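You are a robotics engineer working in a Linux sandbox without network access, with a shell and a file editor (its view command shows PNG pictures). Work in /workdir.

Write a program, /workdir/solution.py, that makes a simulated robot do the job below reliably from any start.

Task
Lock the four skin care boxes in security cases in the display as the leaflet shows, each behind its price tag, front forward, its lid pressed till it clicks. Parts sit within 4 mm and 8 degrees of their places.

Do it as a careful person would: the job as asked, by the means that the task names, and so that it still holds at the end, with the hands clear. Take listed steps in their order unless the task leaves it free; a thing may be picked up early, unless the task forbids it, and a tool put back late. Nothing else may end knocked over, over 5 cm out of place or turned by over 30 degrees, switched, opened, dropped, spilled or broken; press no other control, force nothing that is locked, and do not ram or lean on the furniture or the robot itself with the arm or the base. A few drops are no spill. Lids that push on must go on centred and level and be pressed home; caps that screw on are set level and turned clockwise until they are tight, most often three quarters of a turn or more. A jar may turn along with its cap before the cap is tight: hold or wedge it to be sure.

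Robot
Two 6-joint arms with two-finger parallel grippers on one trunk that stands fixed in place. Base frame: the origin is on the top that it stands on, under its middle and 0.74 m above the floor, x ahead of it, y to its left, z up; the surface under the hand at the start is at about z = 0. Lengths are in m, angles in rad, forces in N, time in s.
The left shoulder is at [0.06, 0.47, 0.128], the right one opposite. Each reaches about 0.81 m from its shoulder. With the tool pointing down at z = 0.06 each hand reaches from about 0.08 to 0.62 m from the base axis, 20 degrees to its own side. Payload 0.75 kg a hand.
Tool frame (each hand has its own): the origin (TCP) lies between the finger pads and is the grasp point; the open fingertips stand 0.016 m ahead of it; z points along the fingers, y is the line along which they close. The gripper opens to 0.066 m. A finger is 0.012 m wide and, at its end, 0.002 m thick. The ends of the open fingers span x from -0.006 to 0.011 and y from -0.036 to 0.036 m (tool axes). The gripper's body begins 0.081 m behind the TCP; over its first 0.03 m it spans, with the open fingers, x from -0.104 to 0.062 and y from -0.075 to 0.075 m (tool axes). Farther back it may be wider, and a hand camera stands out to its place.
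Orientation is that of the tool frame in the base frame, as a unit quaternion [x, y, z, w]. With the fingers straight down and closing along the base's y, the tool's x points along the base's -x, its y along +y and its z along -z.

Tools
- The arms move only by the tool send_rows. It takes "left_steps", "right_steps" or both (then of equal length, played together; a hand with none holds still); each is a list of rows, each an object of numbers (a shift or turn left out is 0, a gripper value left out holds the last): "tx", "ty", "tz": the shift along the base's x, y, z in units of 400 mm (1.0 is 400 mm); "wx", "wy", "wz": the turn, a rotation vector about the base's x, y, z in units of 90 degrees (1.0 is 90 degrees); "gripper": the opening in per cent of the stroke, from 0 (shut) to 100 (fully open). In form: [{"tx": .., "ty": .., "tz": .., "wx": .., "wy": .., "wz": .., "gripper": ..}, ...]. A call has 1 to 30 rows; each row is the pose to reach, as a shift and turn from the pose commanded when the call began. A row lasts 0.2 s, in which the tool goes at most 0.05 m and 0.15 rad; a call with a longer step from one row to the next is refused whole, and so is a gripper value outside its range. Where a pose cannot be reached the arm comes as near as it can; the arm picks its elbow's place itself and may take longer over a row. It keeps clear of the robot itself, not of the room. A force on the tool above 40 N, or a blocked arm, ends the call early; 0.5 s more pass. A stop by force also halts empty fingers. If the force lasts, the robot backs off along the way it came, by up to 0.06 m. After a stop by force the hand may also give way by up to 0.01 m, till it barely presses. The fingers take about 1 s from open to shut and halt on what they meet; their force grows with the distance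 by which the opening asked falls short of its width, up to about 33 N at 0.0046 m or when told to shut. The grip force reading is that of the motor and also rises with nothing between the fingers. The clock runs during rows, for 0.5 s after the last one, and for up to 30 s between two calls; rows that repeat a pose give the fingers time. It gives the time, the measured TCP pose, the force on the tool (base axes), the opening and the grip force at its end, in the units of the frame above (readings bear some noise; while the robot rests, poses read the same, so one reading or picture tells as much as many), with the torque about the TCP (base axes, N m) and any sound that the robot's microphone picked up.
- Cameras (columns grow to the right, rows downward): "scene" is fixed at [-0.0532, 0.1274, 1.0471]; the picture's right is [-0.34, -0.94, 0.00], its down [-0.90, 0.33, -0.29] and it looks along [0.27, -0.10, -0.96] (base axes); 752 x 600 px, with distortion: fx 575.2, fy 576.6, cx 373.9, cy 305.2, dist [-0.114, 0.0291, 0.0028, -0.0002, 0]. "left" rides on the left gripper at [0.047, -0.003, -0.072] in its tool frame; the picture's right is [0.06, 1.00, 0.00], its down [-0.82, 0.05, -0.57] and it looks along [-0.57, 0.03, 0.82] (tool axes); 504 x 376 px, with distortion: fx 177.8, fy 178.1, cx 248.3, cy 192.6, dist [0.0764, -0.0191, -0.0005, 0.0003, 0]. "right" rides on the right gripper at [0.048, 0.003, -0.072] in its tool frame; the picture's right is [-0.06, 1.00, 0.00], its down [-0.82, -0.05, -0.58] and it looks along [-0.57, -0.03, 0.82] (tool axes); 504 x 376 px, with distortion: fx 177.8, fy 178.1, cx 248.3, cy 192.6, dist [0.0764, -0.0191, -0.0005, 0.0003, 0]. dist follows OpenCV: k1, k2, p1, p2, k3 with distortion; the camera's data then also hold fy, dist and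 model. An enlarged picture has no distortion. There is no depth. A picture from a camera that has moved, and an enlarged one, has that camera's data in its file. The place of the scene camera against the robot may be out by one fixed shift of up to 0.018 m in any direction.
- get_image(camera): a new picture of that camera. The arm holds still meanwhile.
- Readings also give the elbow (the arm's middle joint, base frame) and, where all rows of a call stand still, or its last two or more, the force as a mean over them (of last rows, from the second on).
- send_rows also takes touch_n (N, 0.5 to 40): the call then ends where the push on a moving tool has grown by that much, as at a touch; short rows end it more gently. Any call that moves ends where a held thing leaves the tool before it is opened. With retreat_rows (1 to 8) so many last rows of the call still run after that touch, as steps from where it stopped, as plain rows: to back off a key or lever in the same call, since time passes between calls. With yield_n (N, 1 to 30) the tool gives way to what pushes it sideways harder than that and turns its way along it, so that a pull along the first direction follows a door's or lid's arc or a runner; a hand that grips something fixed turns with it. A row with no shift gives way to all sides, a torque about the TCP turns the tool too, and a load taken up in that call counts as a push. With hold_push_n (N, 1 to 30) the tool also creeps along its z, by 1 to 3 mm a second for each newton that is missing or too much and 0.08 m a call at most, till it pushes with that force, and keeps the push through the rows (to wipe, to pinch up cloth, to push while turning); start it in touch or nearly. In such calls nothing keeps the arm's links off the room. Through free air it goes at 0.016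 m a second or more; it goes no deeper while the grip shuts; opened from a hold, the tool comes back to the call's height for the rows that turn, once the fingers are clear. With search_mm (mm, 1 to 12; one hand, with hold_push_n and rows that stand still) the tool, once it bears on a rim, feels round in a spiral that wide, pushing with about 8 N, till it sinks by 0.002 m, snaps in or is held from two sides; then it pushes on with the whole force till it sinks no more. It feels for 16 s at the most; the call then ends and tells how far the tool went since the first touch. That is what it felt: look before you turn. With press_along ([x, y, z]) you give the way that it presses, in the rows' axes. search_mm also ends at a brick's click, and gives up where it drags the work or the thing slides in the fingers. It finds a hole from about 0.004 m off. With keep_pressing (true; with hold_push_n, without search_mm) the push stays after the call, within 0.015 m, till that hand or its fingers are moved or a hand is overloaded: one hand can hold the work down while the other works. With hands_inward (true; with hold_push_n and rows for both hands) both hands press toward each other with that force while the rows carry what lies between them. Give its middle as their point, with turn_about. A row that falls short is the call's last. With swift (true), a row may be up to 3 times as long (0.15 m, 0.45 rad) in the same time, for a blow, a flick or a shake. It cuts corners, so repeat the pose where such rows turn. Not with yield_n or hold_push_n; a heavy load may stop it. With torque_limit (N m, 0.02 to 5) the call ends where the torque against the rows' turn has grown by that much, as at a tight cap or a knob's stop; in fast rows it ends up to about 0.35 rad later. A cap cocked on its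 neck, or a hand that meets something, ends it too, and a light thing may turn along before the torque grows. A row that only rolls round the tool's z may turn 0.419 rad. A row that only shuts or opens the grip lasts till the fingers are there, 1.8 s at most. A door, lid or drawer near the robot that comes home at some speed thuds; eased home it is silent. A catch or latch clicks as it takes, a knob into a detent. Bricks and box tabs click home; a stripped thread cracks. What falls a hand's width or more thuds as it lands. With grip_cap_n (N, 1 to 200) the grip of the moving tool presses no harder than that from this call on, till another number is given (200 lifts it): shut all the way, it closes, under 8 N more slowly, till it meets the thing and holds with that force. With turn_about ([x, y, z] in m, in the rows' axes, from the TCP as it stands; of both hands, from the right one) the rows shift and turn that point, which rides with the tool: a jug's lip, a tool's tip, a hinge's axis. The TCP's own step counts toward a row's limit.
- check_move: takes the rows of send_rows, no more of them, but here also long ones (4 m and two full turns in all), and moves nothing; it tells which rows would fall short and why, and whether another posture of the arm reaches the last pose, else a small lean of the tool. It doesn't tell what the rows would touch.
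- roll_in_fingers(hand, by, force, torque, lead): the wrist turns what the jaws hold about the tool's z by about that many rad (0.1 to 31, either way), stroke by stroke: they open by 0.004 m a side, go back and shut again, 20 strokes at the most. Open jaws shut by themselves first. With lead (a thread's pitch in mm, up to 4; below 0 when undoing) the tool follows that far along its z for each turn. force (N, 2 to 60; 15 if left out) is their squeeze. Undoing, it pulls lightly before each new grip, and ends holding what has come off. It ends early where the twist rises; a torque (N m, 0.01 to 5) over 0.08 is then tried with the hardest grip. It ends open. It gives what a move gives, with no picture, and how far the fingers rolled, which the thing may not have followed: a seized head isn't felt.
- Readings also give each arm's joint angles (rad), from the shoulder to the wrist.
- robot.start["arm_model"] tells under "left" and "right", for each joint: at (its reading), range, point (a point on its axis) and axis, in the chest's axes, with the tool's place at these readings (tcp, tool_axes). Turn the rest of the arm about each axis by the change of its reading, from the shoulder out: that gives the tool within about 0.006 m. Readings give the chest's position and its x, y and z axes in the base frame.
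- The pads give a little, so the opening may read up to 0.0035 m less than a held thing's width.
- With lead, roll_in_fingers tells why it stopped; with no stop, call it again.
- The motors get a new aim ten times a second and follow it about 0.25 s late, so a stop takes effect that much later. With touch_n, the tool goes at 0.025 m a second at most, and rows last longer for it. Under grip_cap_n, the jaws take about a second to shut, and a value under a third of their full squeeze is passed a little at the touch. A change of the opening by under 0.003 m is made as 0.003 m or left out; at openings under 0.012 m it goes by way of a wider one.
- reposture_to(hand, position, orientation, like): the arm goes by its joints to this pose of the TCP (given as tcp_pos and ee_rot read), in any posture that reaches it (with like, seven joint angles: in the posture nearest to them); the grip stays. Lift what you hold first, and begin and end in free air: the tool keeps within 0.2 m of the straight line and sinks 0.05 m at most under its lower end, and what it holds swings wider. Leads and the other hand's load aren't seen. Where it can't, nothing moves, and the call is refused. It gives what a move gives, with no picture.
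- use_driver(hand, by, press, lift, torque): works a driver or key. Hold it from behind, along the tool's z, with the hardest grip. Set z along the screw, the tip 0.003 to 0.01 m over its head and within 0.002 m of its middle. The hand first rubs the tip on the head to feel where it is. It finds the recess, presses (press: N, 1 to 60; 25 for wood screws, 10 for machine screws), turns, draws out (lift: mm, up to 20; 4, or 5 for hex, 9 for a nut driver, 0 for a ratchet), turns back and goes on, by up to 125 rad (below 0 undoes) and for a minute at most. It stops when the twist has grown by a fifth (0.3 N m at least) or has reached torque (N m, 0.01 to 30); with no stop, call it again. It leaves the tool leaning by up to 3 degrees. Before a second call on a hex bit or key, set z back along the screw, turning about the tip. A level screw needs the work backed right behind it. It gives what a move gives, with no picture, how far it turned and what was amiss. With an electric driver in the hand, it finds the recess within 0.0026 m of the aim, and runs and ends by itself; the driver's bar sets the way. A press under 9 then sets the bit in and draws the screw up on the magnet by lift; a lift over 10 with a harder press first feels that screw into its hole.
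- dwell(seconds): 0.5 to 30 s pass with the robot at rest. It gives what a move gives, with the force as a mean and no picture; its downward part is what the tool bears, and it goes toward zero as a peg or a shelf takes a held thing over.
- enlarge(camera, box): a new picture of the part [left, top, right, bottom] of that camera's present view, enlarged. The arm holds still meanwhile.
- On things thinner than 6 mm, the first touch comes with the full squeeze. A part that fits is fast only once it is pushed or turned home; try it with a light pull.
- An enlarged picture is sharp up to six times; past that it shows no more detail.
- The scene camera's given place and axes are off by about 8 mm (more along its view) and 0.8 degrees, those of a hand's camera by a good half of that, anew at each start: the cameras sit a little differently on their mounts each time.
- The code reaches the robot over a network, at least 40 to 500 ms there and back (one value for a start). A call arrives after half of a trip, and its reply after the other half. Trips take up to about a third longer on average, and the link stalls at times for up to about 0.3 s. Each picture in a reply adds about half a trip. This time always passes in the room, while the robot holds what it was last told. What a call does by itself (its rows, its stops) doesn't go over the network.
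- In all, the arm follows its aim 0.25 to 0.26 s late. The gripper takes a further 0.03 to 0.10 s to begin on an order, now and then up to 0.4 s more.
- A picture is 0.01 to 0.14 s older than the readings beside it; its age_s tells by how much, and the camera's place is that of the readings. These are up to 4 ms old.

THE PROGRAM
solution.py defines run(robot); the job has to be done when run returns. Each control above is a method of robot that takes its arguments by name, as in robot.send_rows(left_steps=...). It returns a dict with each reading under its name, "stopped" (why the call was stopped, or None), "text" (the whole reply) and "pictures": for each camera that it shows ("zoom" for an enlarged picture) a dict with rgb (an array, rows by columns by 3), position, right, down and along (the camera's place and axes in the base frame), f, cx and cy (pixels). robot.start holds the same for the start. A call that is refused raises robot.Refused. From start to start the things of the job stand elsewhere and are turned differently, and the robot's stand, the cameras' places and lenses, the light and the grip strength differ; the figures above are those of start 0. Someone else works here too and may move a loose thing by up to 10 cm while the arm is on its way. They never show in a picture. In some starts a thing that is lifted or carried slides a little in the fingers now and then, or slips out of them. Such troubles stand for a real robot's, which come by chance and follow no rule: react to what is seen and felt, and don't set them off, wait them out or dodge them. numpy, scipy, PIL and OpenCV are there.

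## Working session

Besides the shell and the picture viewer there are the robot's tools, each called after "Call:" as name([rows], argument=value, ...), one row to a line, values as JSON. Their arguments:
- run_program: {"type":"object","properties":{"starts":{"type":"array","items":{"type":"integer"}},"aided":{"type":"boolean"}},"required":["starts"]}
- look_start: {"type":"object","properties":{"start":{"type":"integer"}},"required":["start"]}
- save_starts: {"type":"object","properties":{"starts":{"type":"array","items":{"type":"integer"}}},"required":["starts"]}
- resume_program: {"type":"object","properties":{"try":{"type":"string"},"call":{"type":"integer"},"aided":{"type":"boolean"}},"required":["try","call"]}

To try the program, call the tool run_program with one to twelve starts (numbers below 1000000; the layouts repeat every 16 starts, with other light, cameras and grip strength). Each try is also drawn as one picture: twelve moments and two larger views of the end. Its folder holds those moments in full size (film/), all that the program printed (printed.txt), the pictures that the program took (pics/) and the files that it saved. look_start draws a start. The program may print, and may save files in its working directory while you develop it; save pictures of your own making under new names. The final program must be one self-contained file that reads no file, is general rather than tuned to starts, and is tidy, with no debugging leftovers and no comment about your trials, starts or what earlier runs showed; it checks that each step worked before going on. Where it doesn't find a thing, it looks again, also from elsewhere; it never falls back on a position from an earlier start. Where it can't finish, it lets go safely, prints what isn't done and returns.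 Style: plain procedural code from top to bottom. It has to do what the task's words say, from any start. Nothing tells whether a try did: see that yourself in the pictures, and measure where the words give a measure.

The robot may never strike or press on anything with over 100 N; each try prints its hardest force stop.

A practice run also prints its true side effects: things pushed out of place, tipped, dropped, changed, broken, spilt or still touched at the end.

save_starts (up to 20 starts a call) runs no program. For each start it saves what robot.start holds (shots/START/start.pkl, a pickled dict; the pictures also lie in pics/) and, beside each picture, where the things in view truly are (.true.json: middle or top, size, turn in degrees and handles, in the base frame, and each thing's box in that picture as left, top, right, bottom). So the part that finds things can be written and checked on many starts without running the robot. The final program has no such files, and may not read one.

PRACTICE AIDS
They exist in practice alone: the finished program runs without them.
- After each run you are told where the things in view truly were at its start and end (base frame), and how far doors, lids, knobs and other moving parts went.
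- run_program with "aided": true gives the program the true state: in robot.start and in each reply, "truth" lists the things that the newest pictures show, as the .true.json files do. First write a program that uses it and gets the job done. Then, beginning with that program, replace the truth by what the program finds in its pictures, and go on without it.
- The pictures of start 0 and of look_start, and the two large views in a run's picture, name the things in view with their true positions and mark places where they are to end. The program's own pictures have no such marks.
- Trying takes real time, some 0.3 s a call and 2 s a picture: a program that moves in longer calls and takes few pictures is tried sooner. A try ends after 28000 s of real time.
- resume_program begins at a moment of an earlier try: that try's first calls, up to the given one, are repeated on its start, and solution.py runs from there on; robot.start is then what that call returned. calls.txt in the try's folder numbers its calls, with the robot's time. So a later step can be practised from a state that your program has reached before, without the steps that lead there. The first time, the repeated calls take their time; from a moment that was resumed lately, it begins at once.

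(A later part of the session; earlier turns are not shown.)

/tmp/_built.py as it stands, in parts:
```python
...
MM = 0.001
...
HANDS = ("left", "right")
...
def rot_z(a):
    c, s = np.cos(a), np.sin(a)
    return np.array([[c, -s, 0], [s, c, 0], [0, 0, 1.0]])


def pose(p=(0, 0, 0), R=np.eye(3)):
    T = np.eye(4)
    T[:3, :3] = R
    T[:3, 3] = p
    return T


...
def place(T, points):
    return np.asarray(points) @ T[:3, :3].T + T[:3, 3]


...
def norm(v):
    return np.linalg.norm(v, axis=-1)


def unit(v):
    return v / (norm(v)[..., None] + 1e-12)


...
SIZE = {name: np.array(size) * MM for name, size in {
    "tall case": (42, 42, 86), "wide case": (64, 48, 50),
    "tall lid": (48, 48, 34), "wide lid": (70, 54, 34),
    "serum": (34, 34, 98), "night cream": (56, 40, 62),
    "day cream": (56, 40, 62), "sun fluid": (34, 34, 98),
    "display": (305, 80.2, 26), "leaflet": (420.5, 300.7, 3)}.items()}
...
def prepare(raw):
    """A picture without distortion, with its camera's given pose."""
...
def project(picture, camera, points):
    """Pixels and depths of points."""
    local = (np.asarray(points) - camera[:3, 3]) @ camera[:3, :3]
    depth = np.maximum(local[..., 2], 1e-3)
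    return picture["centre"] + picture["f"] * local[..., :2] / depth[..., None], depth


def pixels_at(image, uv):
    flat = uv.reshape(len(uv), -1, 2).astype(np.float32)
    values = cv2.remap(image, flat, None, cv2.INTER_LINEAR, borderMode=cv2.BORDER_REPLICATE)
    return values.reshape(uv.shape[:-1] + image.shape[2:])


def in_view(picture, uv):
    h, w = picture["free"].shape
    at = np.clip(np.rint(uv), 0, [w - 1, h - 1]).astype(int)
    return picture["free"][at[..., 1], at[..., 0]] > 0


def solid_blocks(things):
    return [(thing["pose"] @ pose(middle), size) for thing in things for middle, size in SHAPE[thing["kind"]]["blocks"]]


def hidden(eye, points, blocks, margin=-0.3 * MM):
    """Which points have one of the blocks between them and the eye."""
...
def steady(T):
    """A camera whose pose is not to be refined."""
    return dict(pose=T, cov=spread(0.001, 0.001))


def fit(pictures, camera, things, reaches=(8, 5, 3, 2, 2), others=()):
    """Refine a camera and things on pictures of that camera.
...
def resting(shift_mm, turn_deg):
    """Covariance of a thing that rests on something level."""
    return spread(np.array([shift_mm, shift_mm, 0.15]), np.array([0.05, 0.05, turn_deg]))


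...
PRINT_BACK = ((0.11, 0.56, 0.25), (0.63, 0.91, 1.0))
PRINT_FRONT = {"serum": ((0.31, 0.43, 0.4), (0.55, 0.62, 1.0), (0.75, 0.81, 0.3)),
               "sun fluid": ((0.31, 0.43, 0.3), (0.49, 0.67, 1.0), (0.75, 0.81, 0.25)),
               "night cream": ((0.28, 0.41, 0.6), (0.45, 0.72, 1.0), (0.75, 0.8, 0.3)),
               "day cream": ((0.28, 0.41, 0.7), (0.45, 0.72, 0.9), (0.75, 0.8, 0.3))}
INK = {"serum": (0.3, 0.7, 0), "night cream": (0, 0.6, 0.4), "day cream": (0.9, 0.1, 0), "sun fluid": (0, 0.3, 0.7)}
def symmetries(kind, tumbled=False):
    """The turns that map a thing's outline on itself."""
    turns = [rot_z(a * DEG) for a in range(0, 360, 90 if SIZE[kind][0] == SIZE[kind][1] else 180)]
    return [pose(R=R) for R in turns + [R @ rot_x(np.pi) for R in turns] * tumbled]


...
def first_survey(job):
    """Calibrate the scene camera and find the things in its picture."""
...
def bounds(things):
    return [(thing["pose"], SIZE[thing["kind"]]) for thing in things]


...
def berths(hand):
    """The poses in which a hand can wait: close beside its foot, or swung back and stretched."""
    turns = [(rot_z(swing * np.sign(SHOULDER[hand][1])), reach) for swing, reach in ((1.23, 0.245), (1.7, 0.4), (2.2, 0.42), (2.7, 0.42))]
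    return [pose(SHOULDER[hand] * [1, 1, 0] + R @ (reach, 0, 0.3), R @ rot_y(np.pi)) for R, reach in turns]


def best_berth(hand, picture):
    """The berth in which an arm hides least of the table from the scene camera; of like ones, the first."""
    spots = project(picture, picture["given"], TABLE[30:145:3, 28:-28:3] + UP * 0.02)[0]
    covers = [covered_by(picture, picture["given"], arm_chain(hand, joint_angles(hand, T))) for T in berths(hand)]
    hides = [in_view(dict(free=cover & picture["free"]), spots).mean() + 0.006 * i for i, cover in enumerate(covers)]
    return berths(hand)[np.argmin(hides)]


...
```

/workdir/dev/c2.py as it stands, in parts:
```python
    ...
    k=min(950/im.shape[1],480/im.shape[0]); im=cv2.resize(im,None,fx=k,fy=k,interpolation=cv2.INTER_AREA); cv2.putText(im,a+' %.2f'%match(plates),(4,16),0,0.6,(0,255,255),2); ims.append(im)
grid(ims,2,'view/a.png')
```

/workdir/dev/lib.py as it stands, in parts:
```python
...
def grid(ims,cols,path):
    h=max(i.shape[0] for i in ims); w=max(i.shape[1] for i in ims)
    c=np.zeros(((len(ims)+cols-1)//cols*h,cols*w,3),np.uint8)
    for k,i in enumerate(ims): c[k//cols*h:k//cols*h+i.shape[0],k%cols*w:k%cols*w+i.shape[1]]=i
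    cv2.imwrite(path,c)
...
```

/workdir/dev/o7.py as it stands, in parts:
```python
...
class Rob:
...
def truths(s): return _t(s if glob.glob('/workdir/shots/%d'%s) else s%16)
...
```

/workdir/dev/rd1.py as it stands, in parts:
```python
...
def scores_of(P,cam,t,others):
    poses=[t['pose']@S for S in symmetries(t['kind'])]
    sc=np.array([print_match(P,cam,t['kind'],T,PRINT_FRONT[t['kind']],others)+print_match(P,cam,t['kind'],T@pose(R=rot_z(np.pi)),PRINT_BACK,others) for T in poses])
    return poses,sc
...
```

```bash
cd /workdir; export OMP_NUM_THREADS=1; for r in runs/034_*; do echo $r $(grep FIRST $r/log.txt | sed 's/.*\[/[/') $(python -c "
import pickle; print([t['kind'] for t in pickle.load(open('$r/state_end.pkl','rb'))['things']].count('leaflet'))") visits $(grep -c VISIT $r/log.txt); done
cat > dev/rd2.py <<'EOF'
import sys; sys.path.insert(0,'/workdir/dev')
from rd1 import *
R=[]
for f in sorted(glob.glob('/tmp/rd_*.pkl')):
    for n,kind,P,cam,t,others,yaw in pickle.load(open(f,'rb')):
        P['rgb']=P['rgb'].astype(np.float32); row=[n,kind]
        for oth in (others,[]):
            poses,sc=scores_of(P,cam,t,oth); T=poses[sc.argmax()]; e=(np.degrees(np.arctan2(T[1,0],T[0,0]))-yaw+180)%360-180
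            row.append((np.sort(sc)[-1],np.sort(sc)[-2],abs(e)<30))
        R.append(row)
for k in (2,3):
    ok=[r for r in R if r[k][0]>0.62 and r[k][0]-r[k][1]>0.25]
    print('with others' if k==2 else 'no others',len(R),'reads',len(ok),'wrong',[(r[0][14:],r[1],round(r[k][0],2),round(r[k][1],2)) for r in ok if not r[k][2]])
    print('  wrong best pct',np.percentile([r[k][0] for r in R if not r[k][2]],[50,90,99,100]),'right',np.percentile([r[k][0] for r in ok if r[k][2]],[10,25,50,75]))
EOF
python dev/rd2.py
```

```text
runs/034_start113 ['serum'] 1 visits 4
runs/034_start115 ['display', 'tall lid', 'tall lid', 'wide lid', 'wide lid', 'tall case', 'tall case', 'wide case', 'wide case'] 0 visits 16
runs/034_start207 [] 1 visits 1
runs/034_start218 ['tall lid', 'tall case', 'wide case'] 1 visits 12
runs/034_start223 ['wide case'] 1 visits 3
runs/034_start235 ['night cream', 'day cream', 'tall lid'] 1 visits 10
runs/034_start243 [] 1 visits 1
runs/034_start264 ['tall case'] 1 visits 5
runs/034_start279 ['display', 'wide case'] 1 visits 3
runs/034_start299 ['tall lid', 'tall lid'] 1 visits 11
runs/034_start330 ['wide lid'] 1 visits 3
runs/034_start356 ['serum', 'night cream', 'tall case', 'tall case', 'wide case'] 1 visits 12
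with others 926 reads 258 wrong [('034_start115/looks/001.pkl', 'sun fluid', np.float64(0.84), np.float64(0.0)), ('034_start218/looks/010.pkl', 'day cream', np.float64(0.79), np.float64(0.04)), ('034_start243/looks/001.pkl', 'sun fluid', np.float64(0.73), np.float64(0.0)), ('034_start279/looks/001.pkl', 'sun fluid', np.float64(0.77), np.float64(0.0)), ('034_start330/looks/002.pkl', 'day cream', np.float64(0.65), np.float64(0.21))]
  wrong best pct [0.355 0.471 0.764 0.839] right [0.706 0.752 0.823 0.877]
no others 926 reads 261 wrong [('034_start115/looks/001.pkl', 'sun fluid', np.float64(0.84), np.float64(0.0)), ('034_start218/looks/010.pkl', 'day cream', np.float64(0.79), np.float64(0.04)), ('034_start243/looks/001.pkl', 'sun fluid', np.float64(0.73), np.float64(0.0)), ('034_start279/looks/001.pkl', 'sun fluid', np.float64(0.77), np.float64(0.0)), ('034_start330/looks/002.pkl', 'day cream', np.float64(0.65), np.float64(0.21))]
  wrong best pct [0.351 0.471 0.76  0.839] right [0.702 0.75  0.822 0.877]
```

```bash
cd /workdir; export OMP_NUM_THREADS=1; cat > dev/rd3.py <<'EOF'
import sys; sys.path.insert(0,'/workdir/dev')
from rd1 import *
def face(P,cam,kind,T):
    a,d=np.meshgrid(np.linspace(-0.6,0.6,110),np.linspace(-0.05,1.05,170))
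    uv=project(P,cam,place(T,np.stack([a,np.full_like(d,-0.5),0.5-d],-1)*SIZE[kind]))[0]
    return np.clip(pixels_at(P['rgb'],uv)*1.5,0,255).astype(np.uint8)[:,:,::-1].copy()
W=[];G=[]
for f in sorted(glob.glob('/tmp/rd_*.pkl')):
    for n,kind,P,cam,t,others,yaw in pickle.load(open(f,'rb')):
        P['rgb']=P['rgb'].astype(np.float32)
        poses,sc=scores_of(P,cam,t,others); T=poses[sc.argmax()]; e=(np.degrees(np.arctan2(T[1,0],T[0,0]))-yaw+180)%360-180
        if sc.max()>0.52:
            back=-T[:3,1]@(cam[:3,3]-T[:3,3])<0; F=T@pose(R=rot_z(np.pi)) if back else T
            im=face(P,cam,kind,F); cv2.putText(im,'%.2f%s %.0f'%(sc.max(),'B' if back else 'F',e),(2,12),0,0.4,(255,255,255),1); cv2.putText(im,n[23:26]+'/'+n[-7:-4],(2,165),0,0.4,(255,255,255),1)
            (W if abs(e)>30 else G).append((sc.max(),im))
W.sort(key=lambda x:-x[0]); G=G[::len(G)//48+1]
grid([i for _,i in W[:16]]+[np.zeros((170,110,3),np.uint8)]*(16-len(W[:16]))+[i for _,i in G],16,'view/a.png')
EOF
python dev/rd3.py
```

```text
(no output)
```

View /workdir/view/a.png

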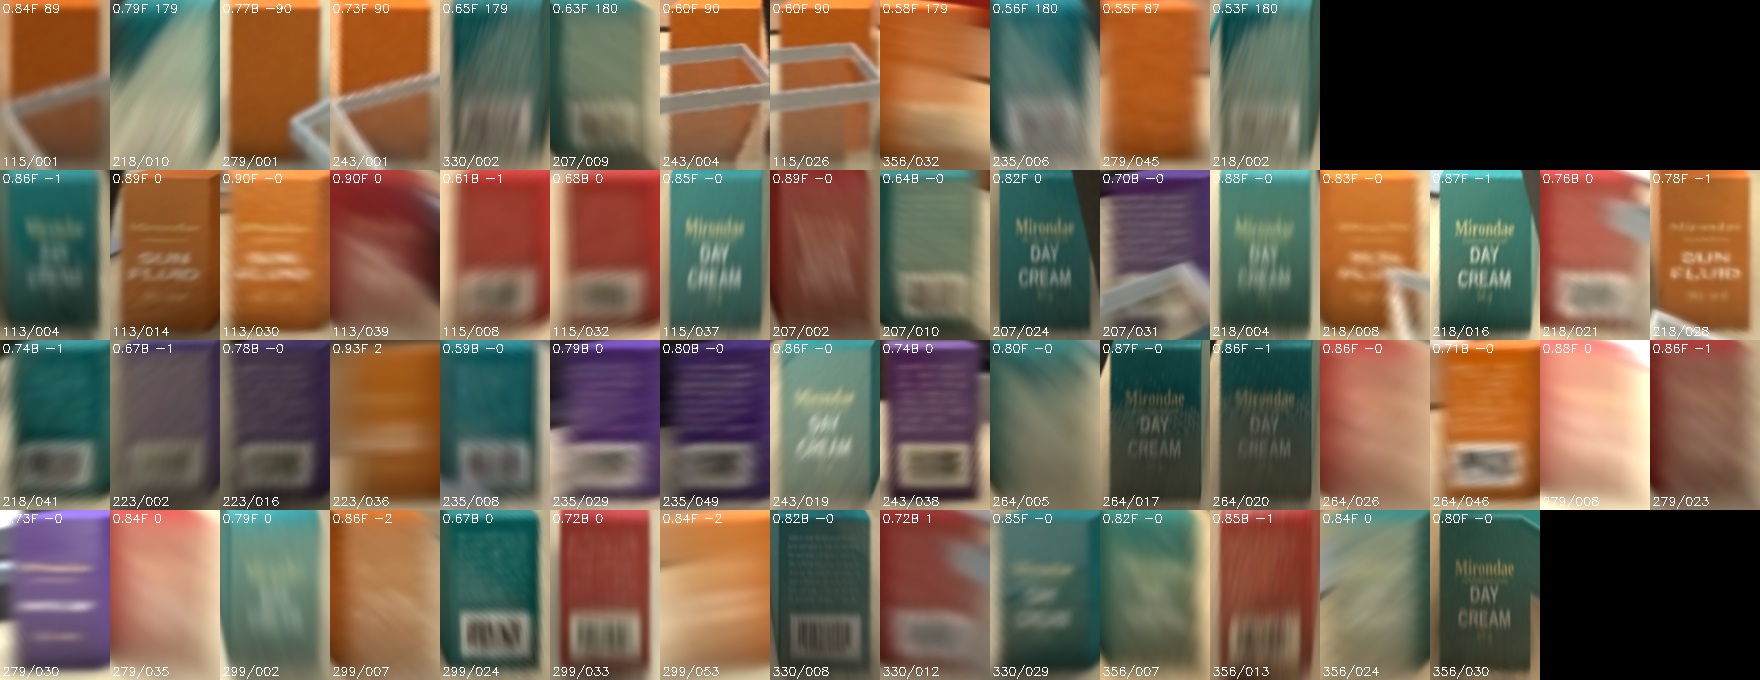

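```bash
cd /workdir; export OMP_NUM_THREADS=1; cat > dev/rd4.py <<'EOF'
import sys; sys.path.insert(0,'/workdir/dev')
import o7
from o7 import *
def one(r):
    s=int(r.split('start')[-1]); R=Rob(r); job=dict(robot=R,things=[],reply={})
    for h in HANDS: T=best_berth(h,R.P) if int(r.split('/')[-1][:3])>24 else berths(h)[0]; job['reply'][h+'_tcp_pos']=T[:3,3]; job['reply'][h+'_ee_rot']=Rotation.from_matrix(T[:3,:3]).as_quat()
    first_survey(job); out=[]
    for t in job['things']:
        u=[u for u in truths(s) if u['name']==t['kind']+' box' and norm(t['pose'][:3,3]-u['centre'])<0.012]
        if u:
            Z=[prepare(z) for z in R.z]; z=min(Z,key=lambda z:norm(project(z,job['scene']['pose'],t['pose'][:3,3])[0]-[376,300]))
            if in_view(z,project(z,job['scene']['pose'],t['pose'][:3,3])[0]):
                t=fit([z],steady(job['scene']['pose']),[dict(t,cov=resting(2,3))],(5,3,2))[1][0]
                out.append(('/workdir/runs/000_start%03d/zoom000.pkl'%s,t['kind'],dict({k:z[k] for k in('free','f','centre')},rgb=z['rgb'].astype(np.float16)),job['scene']['pose'],t,[o for o in job['things'] if o['kind']!=t['kind']],u[0]['yaw']))
    pickle.dump(out,open('/tmp/rz_%d.pkl'%s,'wb')); return len(out)
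if __name__=='__main__':
    cv2.setNumThreads(1); seen={}
    for r in sorted(glob.glob('/workdir/runs/0[1-9]*')):
        f=sorted(glob.glob(r+'/pics/*_scene.png'))
        if len(f)>1 and int(f[1].split('/')[-1][:3])<8 and glob.glob(r+'/pics/00*zoom.png'): seen[r.split('start')[1]]=r
    with mp.Pool(2) as p: print(p.map(one,list(seen.values())))
EOF
timeout 560 python dev/rd4.py
```

```text
[4, 4, 4, 4, 4, 4, 4, 4, 4, 4, 4, 4, 4, 4, 4, 4, 4, 4, 4, 4, 4, 4, 4, 4, 3, 4, 4, 4, 4, 4, 4, 3, 4, 2, 3, 4, 4, 4, 4, 4, 4, 4, 4, 3, 4, 4, 0, 2, 4, 4, 4, 4, 2, 4, 4, 3, 4]
```

```bash
cd /workdir; export OMP_NUM_THREADS=1; cat > dev/rd5.py <<'EOF'
import sys; sys.path.insert(0,'/workdir/dev')
from rd1 import *
share=np.linspace(0.06,0.95,60); cols=np.linspace(-0.45,0.45,19)
F=[]
for f in sorted(glob.glob('/tmp/r[dz]_*.pkl')):
    for n,kind,P,cam,t,others,yaw in pickle.load(open(f,'rb')):
        P['rgb']=P['rgb'].astype(np.float32)
        for S in symmetries(kind)+([] if SIZE[kind][0]==SIZE[kind][1] else []):
            T=t['pose']@S; a,d=np.meshgrid(cols,share)
            pts=place(T,np.stack([a,np.full_like(d,-0.5),0.5-d],-1)*SIZE[kind]); uv=project(P,cam,pts)[0]
            slant=-T[:3,1]@unit(cam[:3,3]-pts[30,9])
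            if slant<0.1 or in_view(P,uv).mean()<0.97: continue
            J=np.array([(uv[30,-1]-uv[30,0])/(0.9*SIZE[kind][0]),(uv[-1,9]-uv[0,9])/(0.89*SIZE[kind][2])])*MM
            area=abs(np.linalg.det(J)); e=(np.degrees(np.arctan2(T[1,0],T[0,0]))-yaw+180)%360-180
            F.append(dict(n=n[23:26]+'/'+n[-7:-4],zoom='zoom' in n,kind=kind,rgb=pixels_at(P['rgb'],uv),slant=slant,rows=area/norm(J[0]),colsr=area/norm(J[1]),
                hid=hidden(cam[:3,3],pts.reshape(-1,3),solid_blocks(others),MM).mean(),hid2=hidden(cam[:3,3],pts.reshape(-1,3),bounds(others),MM).mean(),what='F' if abs(e)<30 else 'B' if abs(e)>150 else 'S'))
pickle.dump(F,open('/tmp/faces.pkl','wb')); print(len(F),sum(f['zoom'] for f in F))
EOF
python dev/rd5.py; cat > dev/rd6.py <<'EOF'
import sys; sys.path.insert(0,'/workdir/dev')
from lib import *
F=pickle.load(open('/tmp/faces.pkl','rb')); share=np.linspace(0.06,0.95,60); cols=np.linspace(-0.45,0.45,19)
def score(f,bands,mode):
    g=f['rgb']@INK[f['kind']]; pattern=np.convolve(sum(l*((share>a)&(share<b)) for a,b,l in bands),np.hanning(6),'same')
    mid=g[:,3:-3].mean(1); edge=(g[:,0]+g[:,-1])/2
    prof=mid-edge if 'm' in mode else mid
    trend=np.vander(share,3 if 'q' in mode else 2); p=np.c_[prof,pattern,edge]
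    s,w,e=(p-trend@np.linalg.lstsq(trend,p,rcond=None)[0]).T
    return s@unit(w)/np.sqrt(s@s+1.2**2*len(s)+('e' in mode)*(e@e))
if __name__=='__main__':
  for mode in ('','q','m','e','qe','mq','me'):
    for f in F: f['F'],f['B']=score(f,PRINT_FRONT[f['kind']],mode),score(f,PRINT_BACK,mode)
    for name,keep in (('all',lambda f:f['hid']<0.03 and f['rows']>0.15),('opaque+res',lambda f:f['hid2']<0.03 and f['rows']>0.3 and f['colsr']>0.3)):
        out=[]
        for z in (False,True):
            S=[f for f in F if f['zoom']==z and keep(f)]
            wrong=sorted([f[k] for f in S for k in 'FB' if f['what']!=k])[::-1]
            out.append('wrong %s F %s B %s n%d'%(np.round(wrong[:3],2),*[np.percentile([f[k] for f in S if f['what']==k],[10,25,50]).round(2) for k in 'FB'],sum(f['what']!='S' for f in S)))
        print('%-3s%-11s'%(mode,name),' || '.join(out))
EOF
python dev/rd6.py
```

```text
874 275
   all         wrong [0.85 0.78 0.75] F [0.71 0.8  0.86] B [0.36 0.59 0.7 ] n317 || wrong [0.64 0.6  0.55] F [0.71 0.77 0.81] B [0.65 0.71 0.76] n196
   opaque+res  wrong [0.85 0.69 0.56] F [0.79 0.82 0.87] B [0.6  0.67 0.72] n125 || wrong [0.64 0.6  0.55] F [0.71 0.76 0.81] B [0.65 0.71 0.76] n194
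q  all         wrong [0.86 0.76 0.75] F [0.3  0.54 0.66] B [0.47 0.63 0.73] n317 || wrong [0.67 0.39 0.39] F [0.5  0.57 0.64] B [0.67 0.74 0.76] n196
q  opaque+res  wrong [0.86 0.46 0.46] F [0.55 0.6  0.67] B [0.63 0.7  0.75] n125 || wrong [0.67 0.39 0.39] F [0.5  0.57 0.64] B [0.68 0.74 0.77] n194
m  all         wrong [0.68 0.65 0.65] F [0.59 0.74 0.82] B [0.2  0.44 0.59] n317 || wrong [0.58 0.57 0.54] F [0.68 0.74 0.8 ] B [0.65 0.71 0.76] n196
m  opaque+res  wrong [0.65 0.6  0.58] F [0.68 0.79 0.82] B [0.4  0.56 0.64] n125 || wrong [0.58 0.57 0.54] F [0.69 0.74 0.8 ] B [0.66 0.72 0.77] n194
e  all         wrong [0.73 0.66 0.61] F [0.6  0.71 0.8 ] B [0.27 0.49 0.62] n317 || wrong [0.49 0.48 0.44] F [0.69 0.75 0.8 ] B [0.6  0.7  0.75] n196
e  opaque+res  wrong [0.73 0.61 0.39] F [0.71 0.74 0.83] B [0.53 0.63 0.67] n125 || wrong [0.49 0.48 0.44] F [0.69 0.76 0.8 ] B [0.61 0.7  0.76] n194
qe all         wrong [0.75 0.61 0.47] F [0.23 0.46 0.6 ] B [0.38 0.53 0.65] n317 || wrong [0.41 0.34 0.32] F [0.5  0.56 0.63] B [0.65 0.73 0.76] n196
qe opaque+res  wrong [0.75 0.32 0.32] F [0.5  0.55 0.62] B [0.59 0.64 0.69] n125 || wrong [0.41 0.34 0.32] F [0.5  0.57 0.63] B [0.66 0.73 0.76] n194
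mq all         wrong [0.76 0.59 0.56] F [0.3  0.45 0.62] B [0.2  0.46 0.6 ] n317 || wrong [0.65 0.65 0.62] F [0.51 0.58 0.64] B [0.65 0.73 0.76] n196
mq opaque+res  wrong [0.76 0.47 0.46] F [0.46 0.59 0.65] B [0.42 0.57 0.65] n125 || wrong [0.65 0.65 0.62] F [0.52 0.58 0.64] B [0.66 0.73 0.77] n194
me all         wrong [0.57 0.55 0.53] F [0.35 0.61 0.76] B [0.11 0.29 0.5 ] n317 || wrong [0.42 0.39 0.37] F [0.65 0.72 0.78] B [0.63 0.71 0.75] n196
me opaque+res  wrong [0.57 0.55 0.45] F [0.62 0.73 0.8 ] B [0.31 0.46 0.59] n125 || wrong [0.42 0.39 0.37] F [0.65 0.72 0.79] B [0.64 0.71 0.75] n194
```

```bash
cd /workdir && ls && wc -l src/* && cat src/25_search*
```

```text
__pycache__
build.sh
dev
pics
runs
shots
solution.py
src
start0
view
    82 src/00_head.py
   156 src/10_models.py
   243 src/20_vision.py
   230 src/25_search.py
   172 src/27_fallen.py
    52 src/30_arm.py
    88 src/35_motion.py
   234 src/40_eyes.py
   339 src/50_plan.py
   232 src/60_act.py
   149 src/70_find.py
   118 src/90_main.py
  2095 total


# ---------------------------------------------------------------- searching a picture for things

COUNT = {"leaflet": 1, "display": 1, "serum": 1, "night cream": 1, "day cream": 1, "sun fluid": 1,
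         "tall lid": 2, "wide lid": 2, "tall case": 2, "wide case": 2}
# A material's hue, how far it may stray, and its least and greatest lightness, all against the table's colour.
MATERIAL = {"leaflet": ((0.90, 0.97, 1.13), 0.1, 0.95, 3.0), "display": ((0.87, 0.95, 1.18), 0.25, 0.05, 0.75),
            "serum": ((0.80, 0.70, 1.50), 0.25, 0.15, 1.6), "night cream": ((1.77, 0.54, 0.69), 0.33, 0.15, 1.6),
            "day cream": ((0.40, 1.16, 1.45), 0.33, 0.15, 1.6), "sun fluid": ((1.60, 0.94, 0.46), 0.33, 0.15, 1.6),
            "lid": ((0.87, 0.95, 1.18), 0.25, 0.05, 0.75), "knob": ((0.82, 0.95, 1.23), 0.13, 0.7, 1.6),
            "case": ((0.85, 0.96, 1.19), 0.13, 0.5, 1.3)}
CELL = 4 * MM
TABLE = np.stack(np.meshgrid(np.arange(-0.08, 0.84, CELL), np.arange(-0.62, 0.62, CELL), [0.0], indexing="ij"), axis=-1)[:, :, 0]
# The robot's own feet on the table: middle and radius.
FEET = (((0.0, 0.0), 0.05), ((0.06, 0.47), 0.1), ((0.06, -0.47), 0.1))


def material_of(kind):
    return kind if kind in MATERIAL else kind.split()[1]


def resting(shift_mm, turn_deg):
    """Covariance of a thing that rests on something level."""
    return spread(np.array([shift_mm, shift_mm, 0.15]), np.array([0.05, 0.05, turn_deg]))


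def table_colour(picture, camera):
    """The commonest colour where the table should show, dark ones left aside."""
    uv, depth = project(picture, camera, TABLE[25:140:4, 35:-35:4])
    colours = np.log(np.maximum(pixels_at(picture["rgb"], uv)[in_view(picture, uv) & (depth > 0.02)], 1))
    if len(colours) < 20:
        return np.array([130.0, 118.0, 96.0])
    light = colours.mean(axis=1, keepdims=True)
    marks = np.c_[(colours - light) / 0.05, light / 0.3][light[:, 0] > np.percentile(light, 80) - 0.9]
    near = norm(marks[:, None] - marks) < 1
    middle = np.median(marks[near[near.sum(axis=1).argmax()]], axis=0)
    return np.exp(middle[:3] * 0.05 + middle[3] * 0.3)


def likeness(picture, camera, material, points):
    """How much the picture shows this material at these points, from 0 to 1."""
    if "table" not in picture:
        picture["table"] = table_colour(picture, camera)
    hue, stray, dim, bright = MATERIAL[material]
    uv, depth = project(picture, camera, points)
    colour = np.maximum(pixels_at(picture["rgb"], uv), 1) / picture["table"]
    light = colour.mean(axis=-1)
    alike = np.exp(-(norm(colour / light[..., None] - hue) / stray) ** 4)
    return alike * np.clip(np.minimum(light - dim, bright - light) / 0.1 + 0.5, 0, 1) * in_view(picture, uv) * (depth > 0.02)


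def blurred(grid, width):
    return cv2.GaussianBlur(grid, (0, 0), width / CELL, borderType=cv2.BORDER_CONSTANT)


def footprint(kind, T):
    """Weights on the table's cells round a thing's middle: for those under it, and against those just beside it."""
    ticks = np.arange(-50, 51) * CELL
    beyond = (np.abs(np.stack(np.meshgrid(ticks, ticks, indexing="ij"), axis=-1) @ T[:2, :2]) - SIZE[kind][:2] / 2).max(axis=-1)
    under, beside = beyond < 0, (beyond > 8 * MM) & (beyond < 28 * MM)
    return under / under.sum() - beside / beside.sum()


def seeds(picture, camera, kind, known, fallen):
    """Places where a patch of this kind's material shows.  An upright lid is told by its knob, the display by its footprint."""
    material, width = material_of(kind), np.sqrt(SIZE[kind][:2].prod())
    height = solid_blocks([dict(kind=kind, pose=stances(kind, False)[0])])[0][0][2, 3]
    points = TABLE + UP * (SIZE[kind][2] if material == "lid" else height)
    alike = likeness(picture, camera, material, points)
    shown = in_view(picture, project(picture, camera, points)[0])
    tested = shown & ((alike > 0.05) | (material == "display"))
    shown[tested] = ~hidden(camera[:3, 3], points[tested] + 0.02 * (points[tested] - camera[:3, 3]), solid_blocks(known), 3 * MM)
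    for middle, radius in FEET:
        shown[norm(TABLE[..., :2] - middle) < radius] = False
    alike = alike * shown
    merits = [blurred(alike, 0.3 * width) - 0.7 * blurred(alike, 0.9 * width)]
    if material == "lid":
        hole = cv2.morphologyEx(alike, cv2.MORPH_CLOSE, np.ones((8, 8), np.uint8), borderValue=0) - alike
        merits = [blurred(hole * likeness(picture, camera, "knob", points), 8 * MM)] + merits * fallen
    if material == "display":
        merits = [np.max([cv2.filter2D(alike - 0.5 * shown, -1, footprint(kind, T), borderType=cv2.BORDER_CONSTANT)
                          for T in stances(kind, False)[::2]], axis=0)]
    places, span = [], 2 * int(0.4 * width / CELL) + 1
    for merit in merits:
        peaks = np.argwhere((merit >= cv2.dilate(merit, np.ones((span, span), np.uint8))) & (merit > 0.1))
        for i, j in sorted(peaks, key=lambda at: -merit[at[0], at[1]])[:4 if kind in MATERIAL else 12]:
            patch = alike * (norm(points - points[i, j]) < 1.2 * SIZE[kind].max())
            point = np.tensordot(patch, points) / patch.sum() if kind in BOXES else points[i, j]
            places.append(sighted(picture, camera, project(picture, camera, point)[0], height))
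    return places


def stances(kind, fallen):
    """The ways in which a thing can rest on the table."""
    size = SIZE[kind]
    if kind == "leaflet":
        return [pose(UP * 0.135, rot_z(a * DEG) @ rot_x(60 * DEG)) for a in range(-130, -49, 5)]
    if kind == "display":
        return [pose(UP * size[2] / 2, rot_z(a * DEG)) for a in range(-130, -49, 5)]
    square = size[0] == size[1]
    ways = [(np.eye(3), size[2], 90 if square else 180)]
    if fallen:
        round_about = 180 if kind in BOXES else 360
        ways += [(rot_x(90 * DEG), size[1], round_about)] + [(rot_y(90 * DEG), size[0], round_about)] * (not square)
        ways += [(rot_x(180 * DEG), size[2], ways[0][2])] * (kind not in BOXES)
    return [pose(UP * height / 2, rot_z(a * DEG) @ R) for R, height, turn in ways for a in range(0, turn, 15)]


def filled(picture, camera, thing, known):
    """How much of a thing's opaque body shows its material."""
    T, size = solid_blocks([thing])[0]
    points = place(T, np.array(list(itertools.product((-0.35, 0, 0.35), repeat=3))) * size)
    points = points[in_view(picture, project(picture, camera, points)[0]) & ~hidden(camera[:3, 3], points, solid_blocks(known))]
    return likeness(picture, camera, material_of(thing["kind"]), points[None]).mean() if len(points) else 0.0


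def best_near(picture, camera, kind, seed, known, fallen):
    """The pose near a seed in which a thing of this kind fits the picture best."""
    eye = camera["pose"]
    uv, depth = project(picture, eye, seed)
    radius = (30 * MM if kind == "display" else 12 * MM + 0.22 * SIZE[kind].max()) * picture["f"] / depth
    guesses = []
    for T in stances(kind, fallen):
        body = solid_blocks([dict(kind=kind, pose=T)])[0][0][:3, 3]
        edges = visible_edges(picture, eye, dict(kind=kind, pose=shifted(T, sighted(picture, eye, uv, body[2]) - body)), known)
        for shift, score in best_shifts(picture, [edges], radius, max(1, round(radius / 11)), 2):
            guesses.append((score, shifted(T, sighted(picture, eye, uv + shift, body[2]) - body)))
    fits = []
    first = int(np.clip(0.3 * radius, 3, 9))
    for _, T in sorted(guesses, key=lambda guess: -guess[0])[:6 if fallen or kind == "display" else 3]:
        refined, (thing,) = fit([picture], camera, [dict(kind=kind, pose=T, cov=resting(30, 20))], (first, first // 2 + 1, 2, 2), known)
        merit = thing["support"] * min(1, 0.4 + filled(picture, refined["pose"], thing, known)) * min(1, thing["seen"] / 8)
        middle = sighted(picture, eye, project(picture, refined["pose"], thing["pose"][:3, 3])[0], T[2, 3])
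        fits.append(dict(thing, merit=merit, pose=pose(middle, thing["pose"][:3, :3]), cov=resting(10, 5)))
    return max(fits, key=lambda thing: thing["merit"], default=None)


def sighted(picture, camera, uv, height):
    """The point at this height that a pixel shows."""
    ray = camera[:3, :3] @ np.r_[uv - picture["centre"], picture["f"]]
    return camera[:3, 3] + ray * (height - camera[2, 3]) / min(ray[2], -1e-3)


def overlap(a, b):
    """Whether two things would stand in each other."""
    return clearance([pose()], bounds([a]), bounds([b])) < -6 * MM


def search(picture, camera, wanted, known, least, fallen=False):
    """Look all over a picture for the wanted kinds (one entry a thing); those that fit with more than the least merit come back."""
    wanted, found = list(wanted), []
    for material in MATERIAL:
        kinds = [kind for kind in COUNT if kind in wanted and material_of(kind) == material]
        others = list(known) + found
        places = seeds(picture, camera["pose"], kinds[0], others, fallen) if kinds else []
        options = [best_near(picture, camera, kind, seed, others, fallen) for seed in places for kind in kinds]
        for thing in sorted(filter(None, options), key=lambda thing: -thing["merit"]):
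            if thing["merit"] > least and thing["kind"] in wanted and not any(overlap(thing, o) for o in list(known) + found):
                wanted.remove(thing["kind"])
                found.append(thing)
    return found


# ---------------------------------------------------------------- reading a box's front and a lid's top

# Bands of light print on a face: from and to in shares of its height, counted from the top, and strength.
PRINT_BACK = ((0.11, 0.56, 0.25), (0.63, 0.91, 1.0))
PRINT_FRONT = {"serum": ((0.31, 0.43, 0.4), (0.55, 0.62, 1.0), (0.75, 0.81, 0.3)),
               "sun fluid": ((0.31, 0.43, 0.3), (0.49, 0.67, 1.0), (0.75, 0.81, 0.25)),
               "night cream": ((0.28, 0.41, 0.6), (0.45, 0.72, 1.0), (0.75, 0.8, 0.3)),
               "day cream": ((0.28, 0.41, 0.7), (0.45, 0.72, 0.9), (0.75, 0.8, 0.3))}
INK = {"serum": (0.3, 0.7, 0), "night cream": (0, 0.6, 0.4), "day cream": (0.9, 0.1, 0), "sun fluid": (0, 0.3, 0.7)}


def symmetries(kind, tumbled=False):
    """The turns that map a thing's outline on itself."""
    turns = [rot_z(a * DEG) for a in range(0, 360, 90 if SIZE[kind][0] == SIZE[kind][1] else 180)]
    return [pose(R=R) for R in turns + [R @ rot_x(np.pi) for R in turns] * tumbled]


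def print_match(picture, camera, kind, T, bands, known):
    """How well the face of a box towards its -y shows these bands of print; 0 where it isn't seen well."""
    share = np.linspace(0.06, 0.95, 60)
    across, down = np.meshgrid(np.linspace(-0.33, 0.33, 15), share)
    points = place(T, np.stack([across, np.full_like(down, -0.5), 0.5 - down], axis=-1) * SIZE[kind])
    uv = project(picture, camera, points)[0]
    slant = -T[:3, 1] @ unit(camera[:3, 3] - points[30, 7])
    clear = in_view(picture, uv).ravel() & ~hidden(camera[:3, 3], points.reshape(-1, 3), solid_blocks(known), MM)
    if slant < 0.13 or clear.mean() < 0.97 or norm(uv[0, 7] - uv[-1, 7]) < 18:
        return 0.0
    pattern = sum(level * ((share > a) & (share < b)) for a, b, level in bands)
    profiles = np.c_[(pixels_at(picture["rgb"], uv) @ INK[kind]).mean(axis=1), np.convolve(pattern, np.hanning(6), "same")]
    trend = np.vander(share, 2)
    seen, wanted = (profiles - trend @ np.linalg.lstsq(trend, profiles, rcond=None)[0]).T
    return seen @ unit(wanted) / np.sqrt(seen @ seen + 1.2 ** 2 * len(seen))


def read_front(picture, camera, thing, others):
    """Turn a box's frame so that its printed front lies towards -y, if the picture tells."""
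    kind = thing["kind"]
    poses = [thing["pose"] @ S for S in symmetries(kind, thing.get("tumbled", False))]
    scores = np.array([print_match(picture, camera, kind, T, PRINT_FRONT[kind], others)
                       + print_match(picture, camera, kind, T @ pose(R=rot_z(np.pi)), PRINT_BACK, others) for T in poses])
    second, best = np.sort(scores)[-2:]
    if best > 0.62 and best - second > 0.25:
        thing.update(pose=poses[scores.argmax()], read=True)


def read_knob(picture, camera, thing, others):
    """Turn a lid's frame so that its knob lies towards +z, if the picture tells."""
    T, top = thing["pose"], SIZE[thing["kind"]][2] / 2
    sight = unit(camera[:3, 3] - T[:3, 3])
    away, facing = sorted([T, T @ pose(-UP * LID_KNOB, rot_x(np.pi))], key=lambda T: T[:3, 2] @ sight)
    points = place(facing, np.r_[circle(0, 0, top, 6 * MM, 8), circle(0, 0, top - LID_KNOB, 17 * MM, 8)])
    uv = project(picture, camera, points)[0]
    if facing[:3, 2] @ sight > 0.35 and in_view(picture, uv).all() and not hidden(camera[:3, 3], points, solid_blocks(others), MM).any():
        knob, face = (pixels_at(picture["rgb"], uv.reshape(2, 8, 2)) @ LIGHT + 3)
        true = facing if np.sort(knob / face)[2] > 1.25 else away
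        thing.update(pose=shifted(true, UP * (T[2, 3] - true[2, 3])), read=True)


def unread(thing):
    """Whether a thing's outline leaves open which way round it is."""
    return not thing.get("read") and (thing["kind"] in BOXES or "lid" in thing["kind"] and thing.get("tumbled", False))


def read(picture, camera, thing, known):
    if unread(thing):
        (read_front if thing["kind"] in BOXES else read_knob)(picture, camera, thing, [other for other in known if other is not thing])
```

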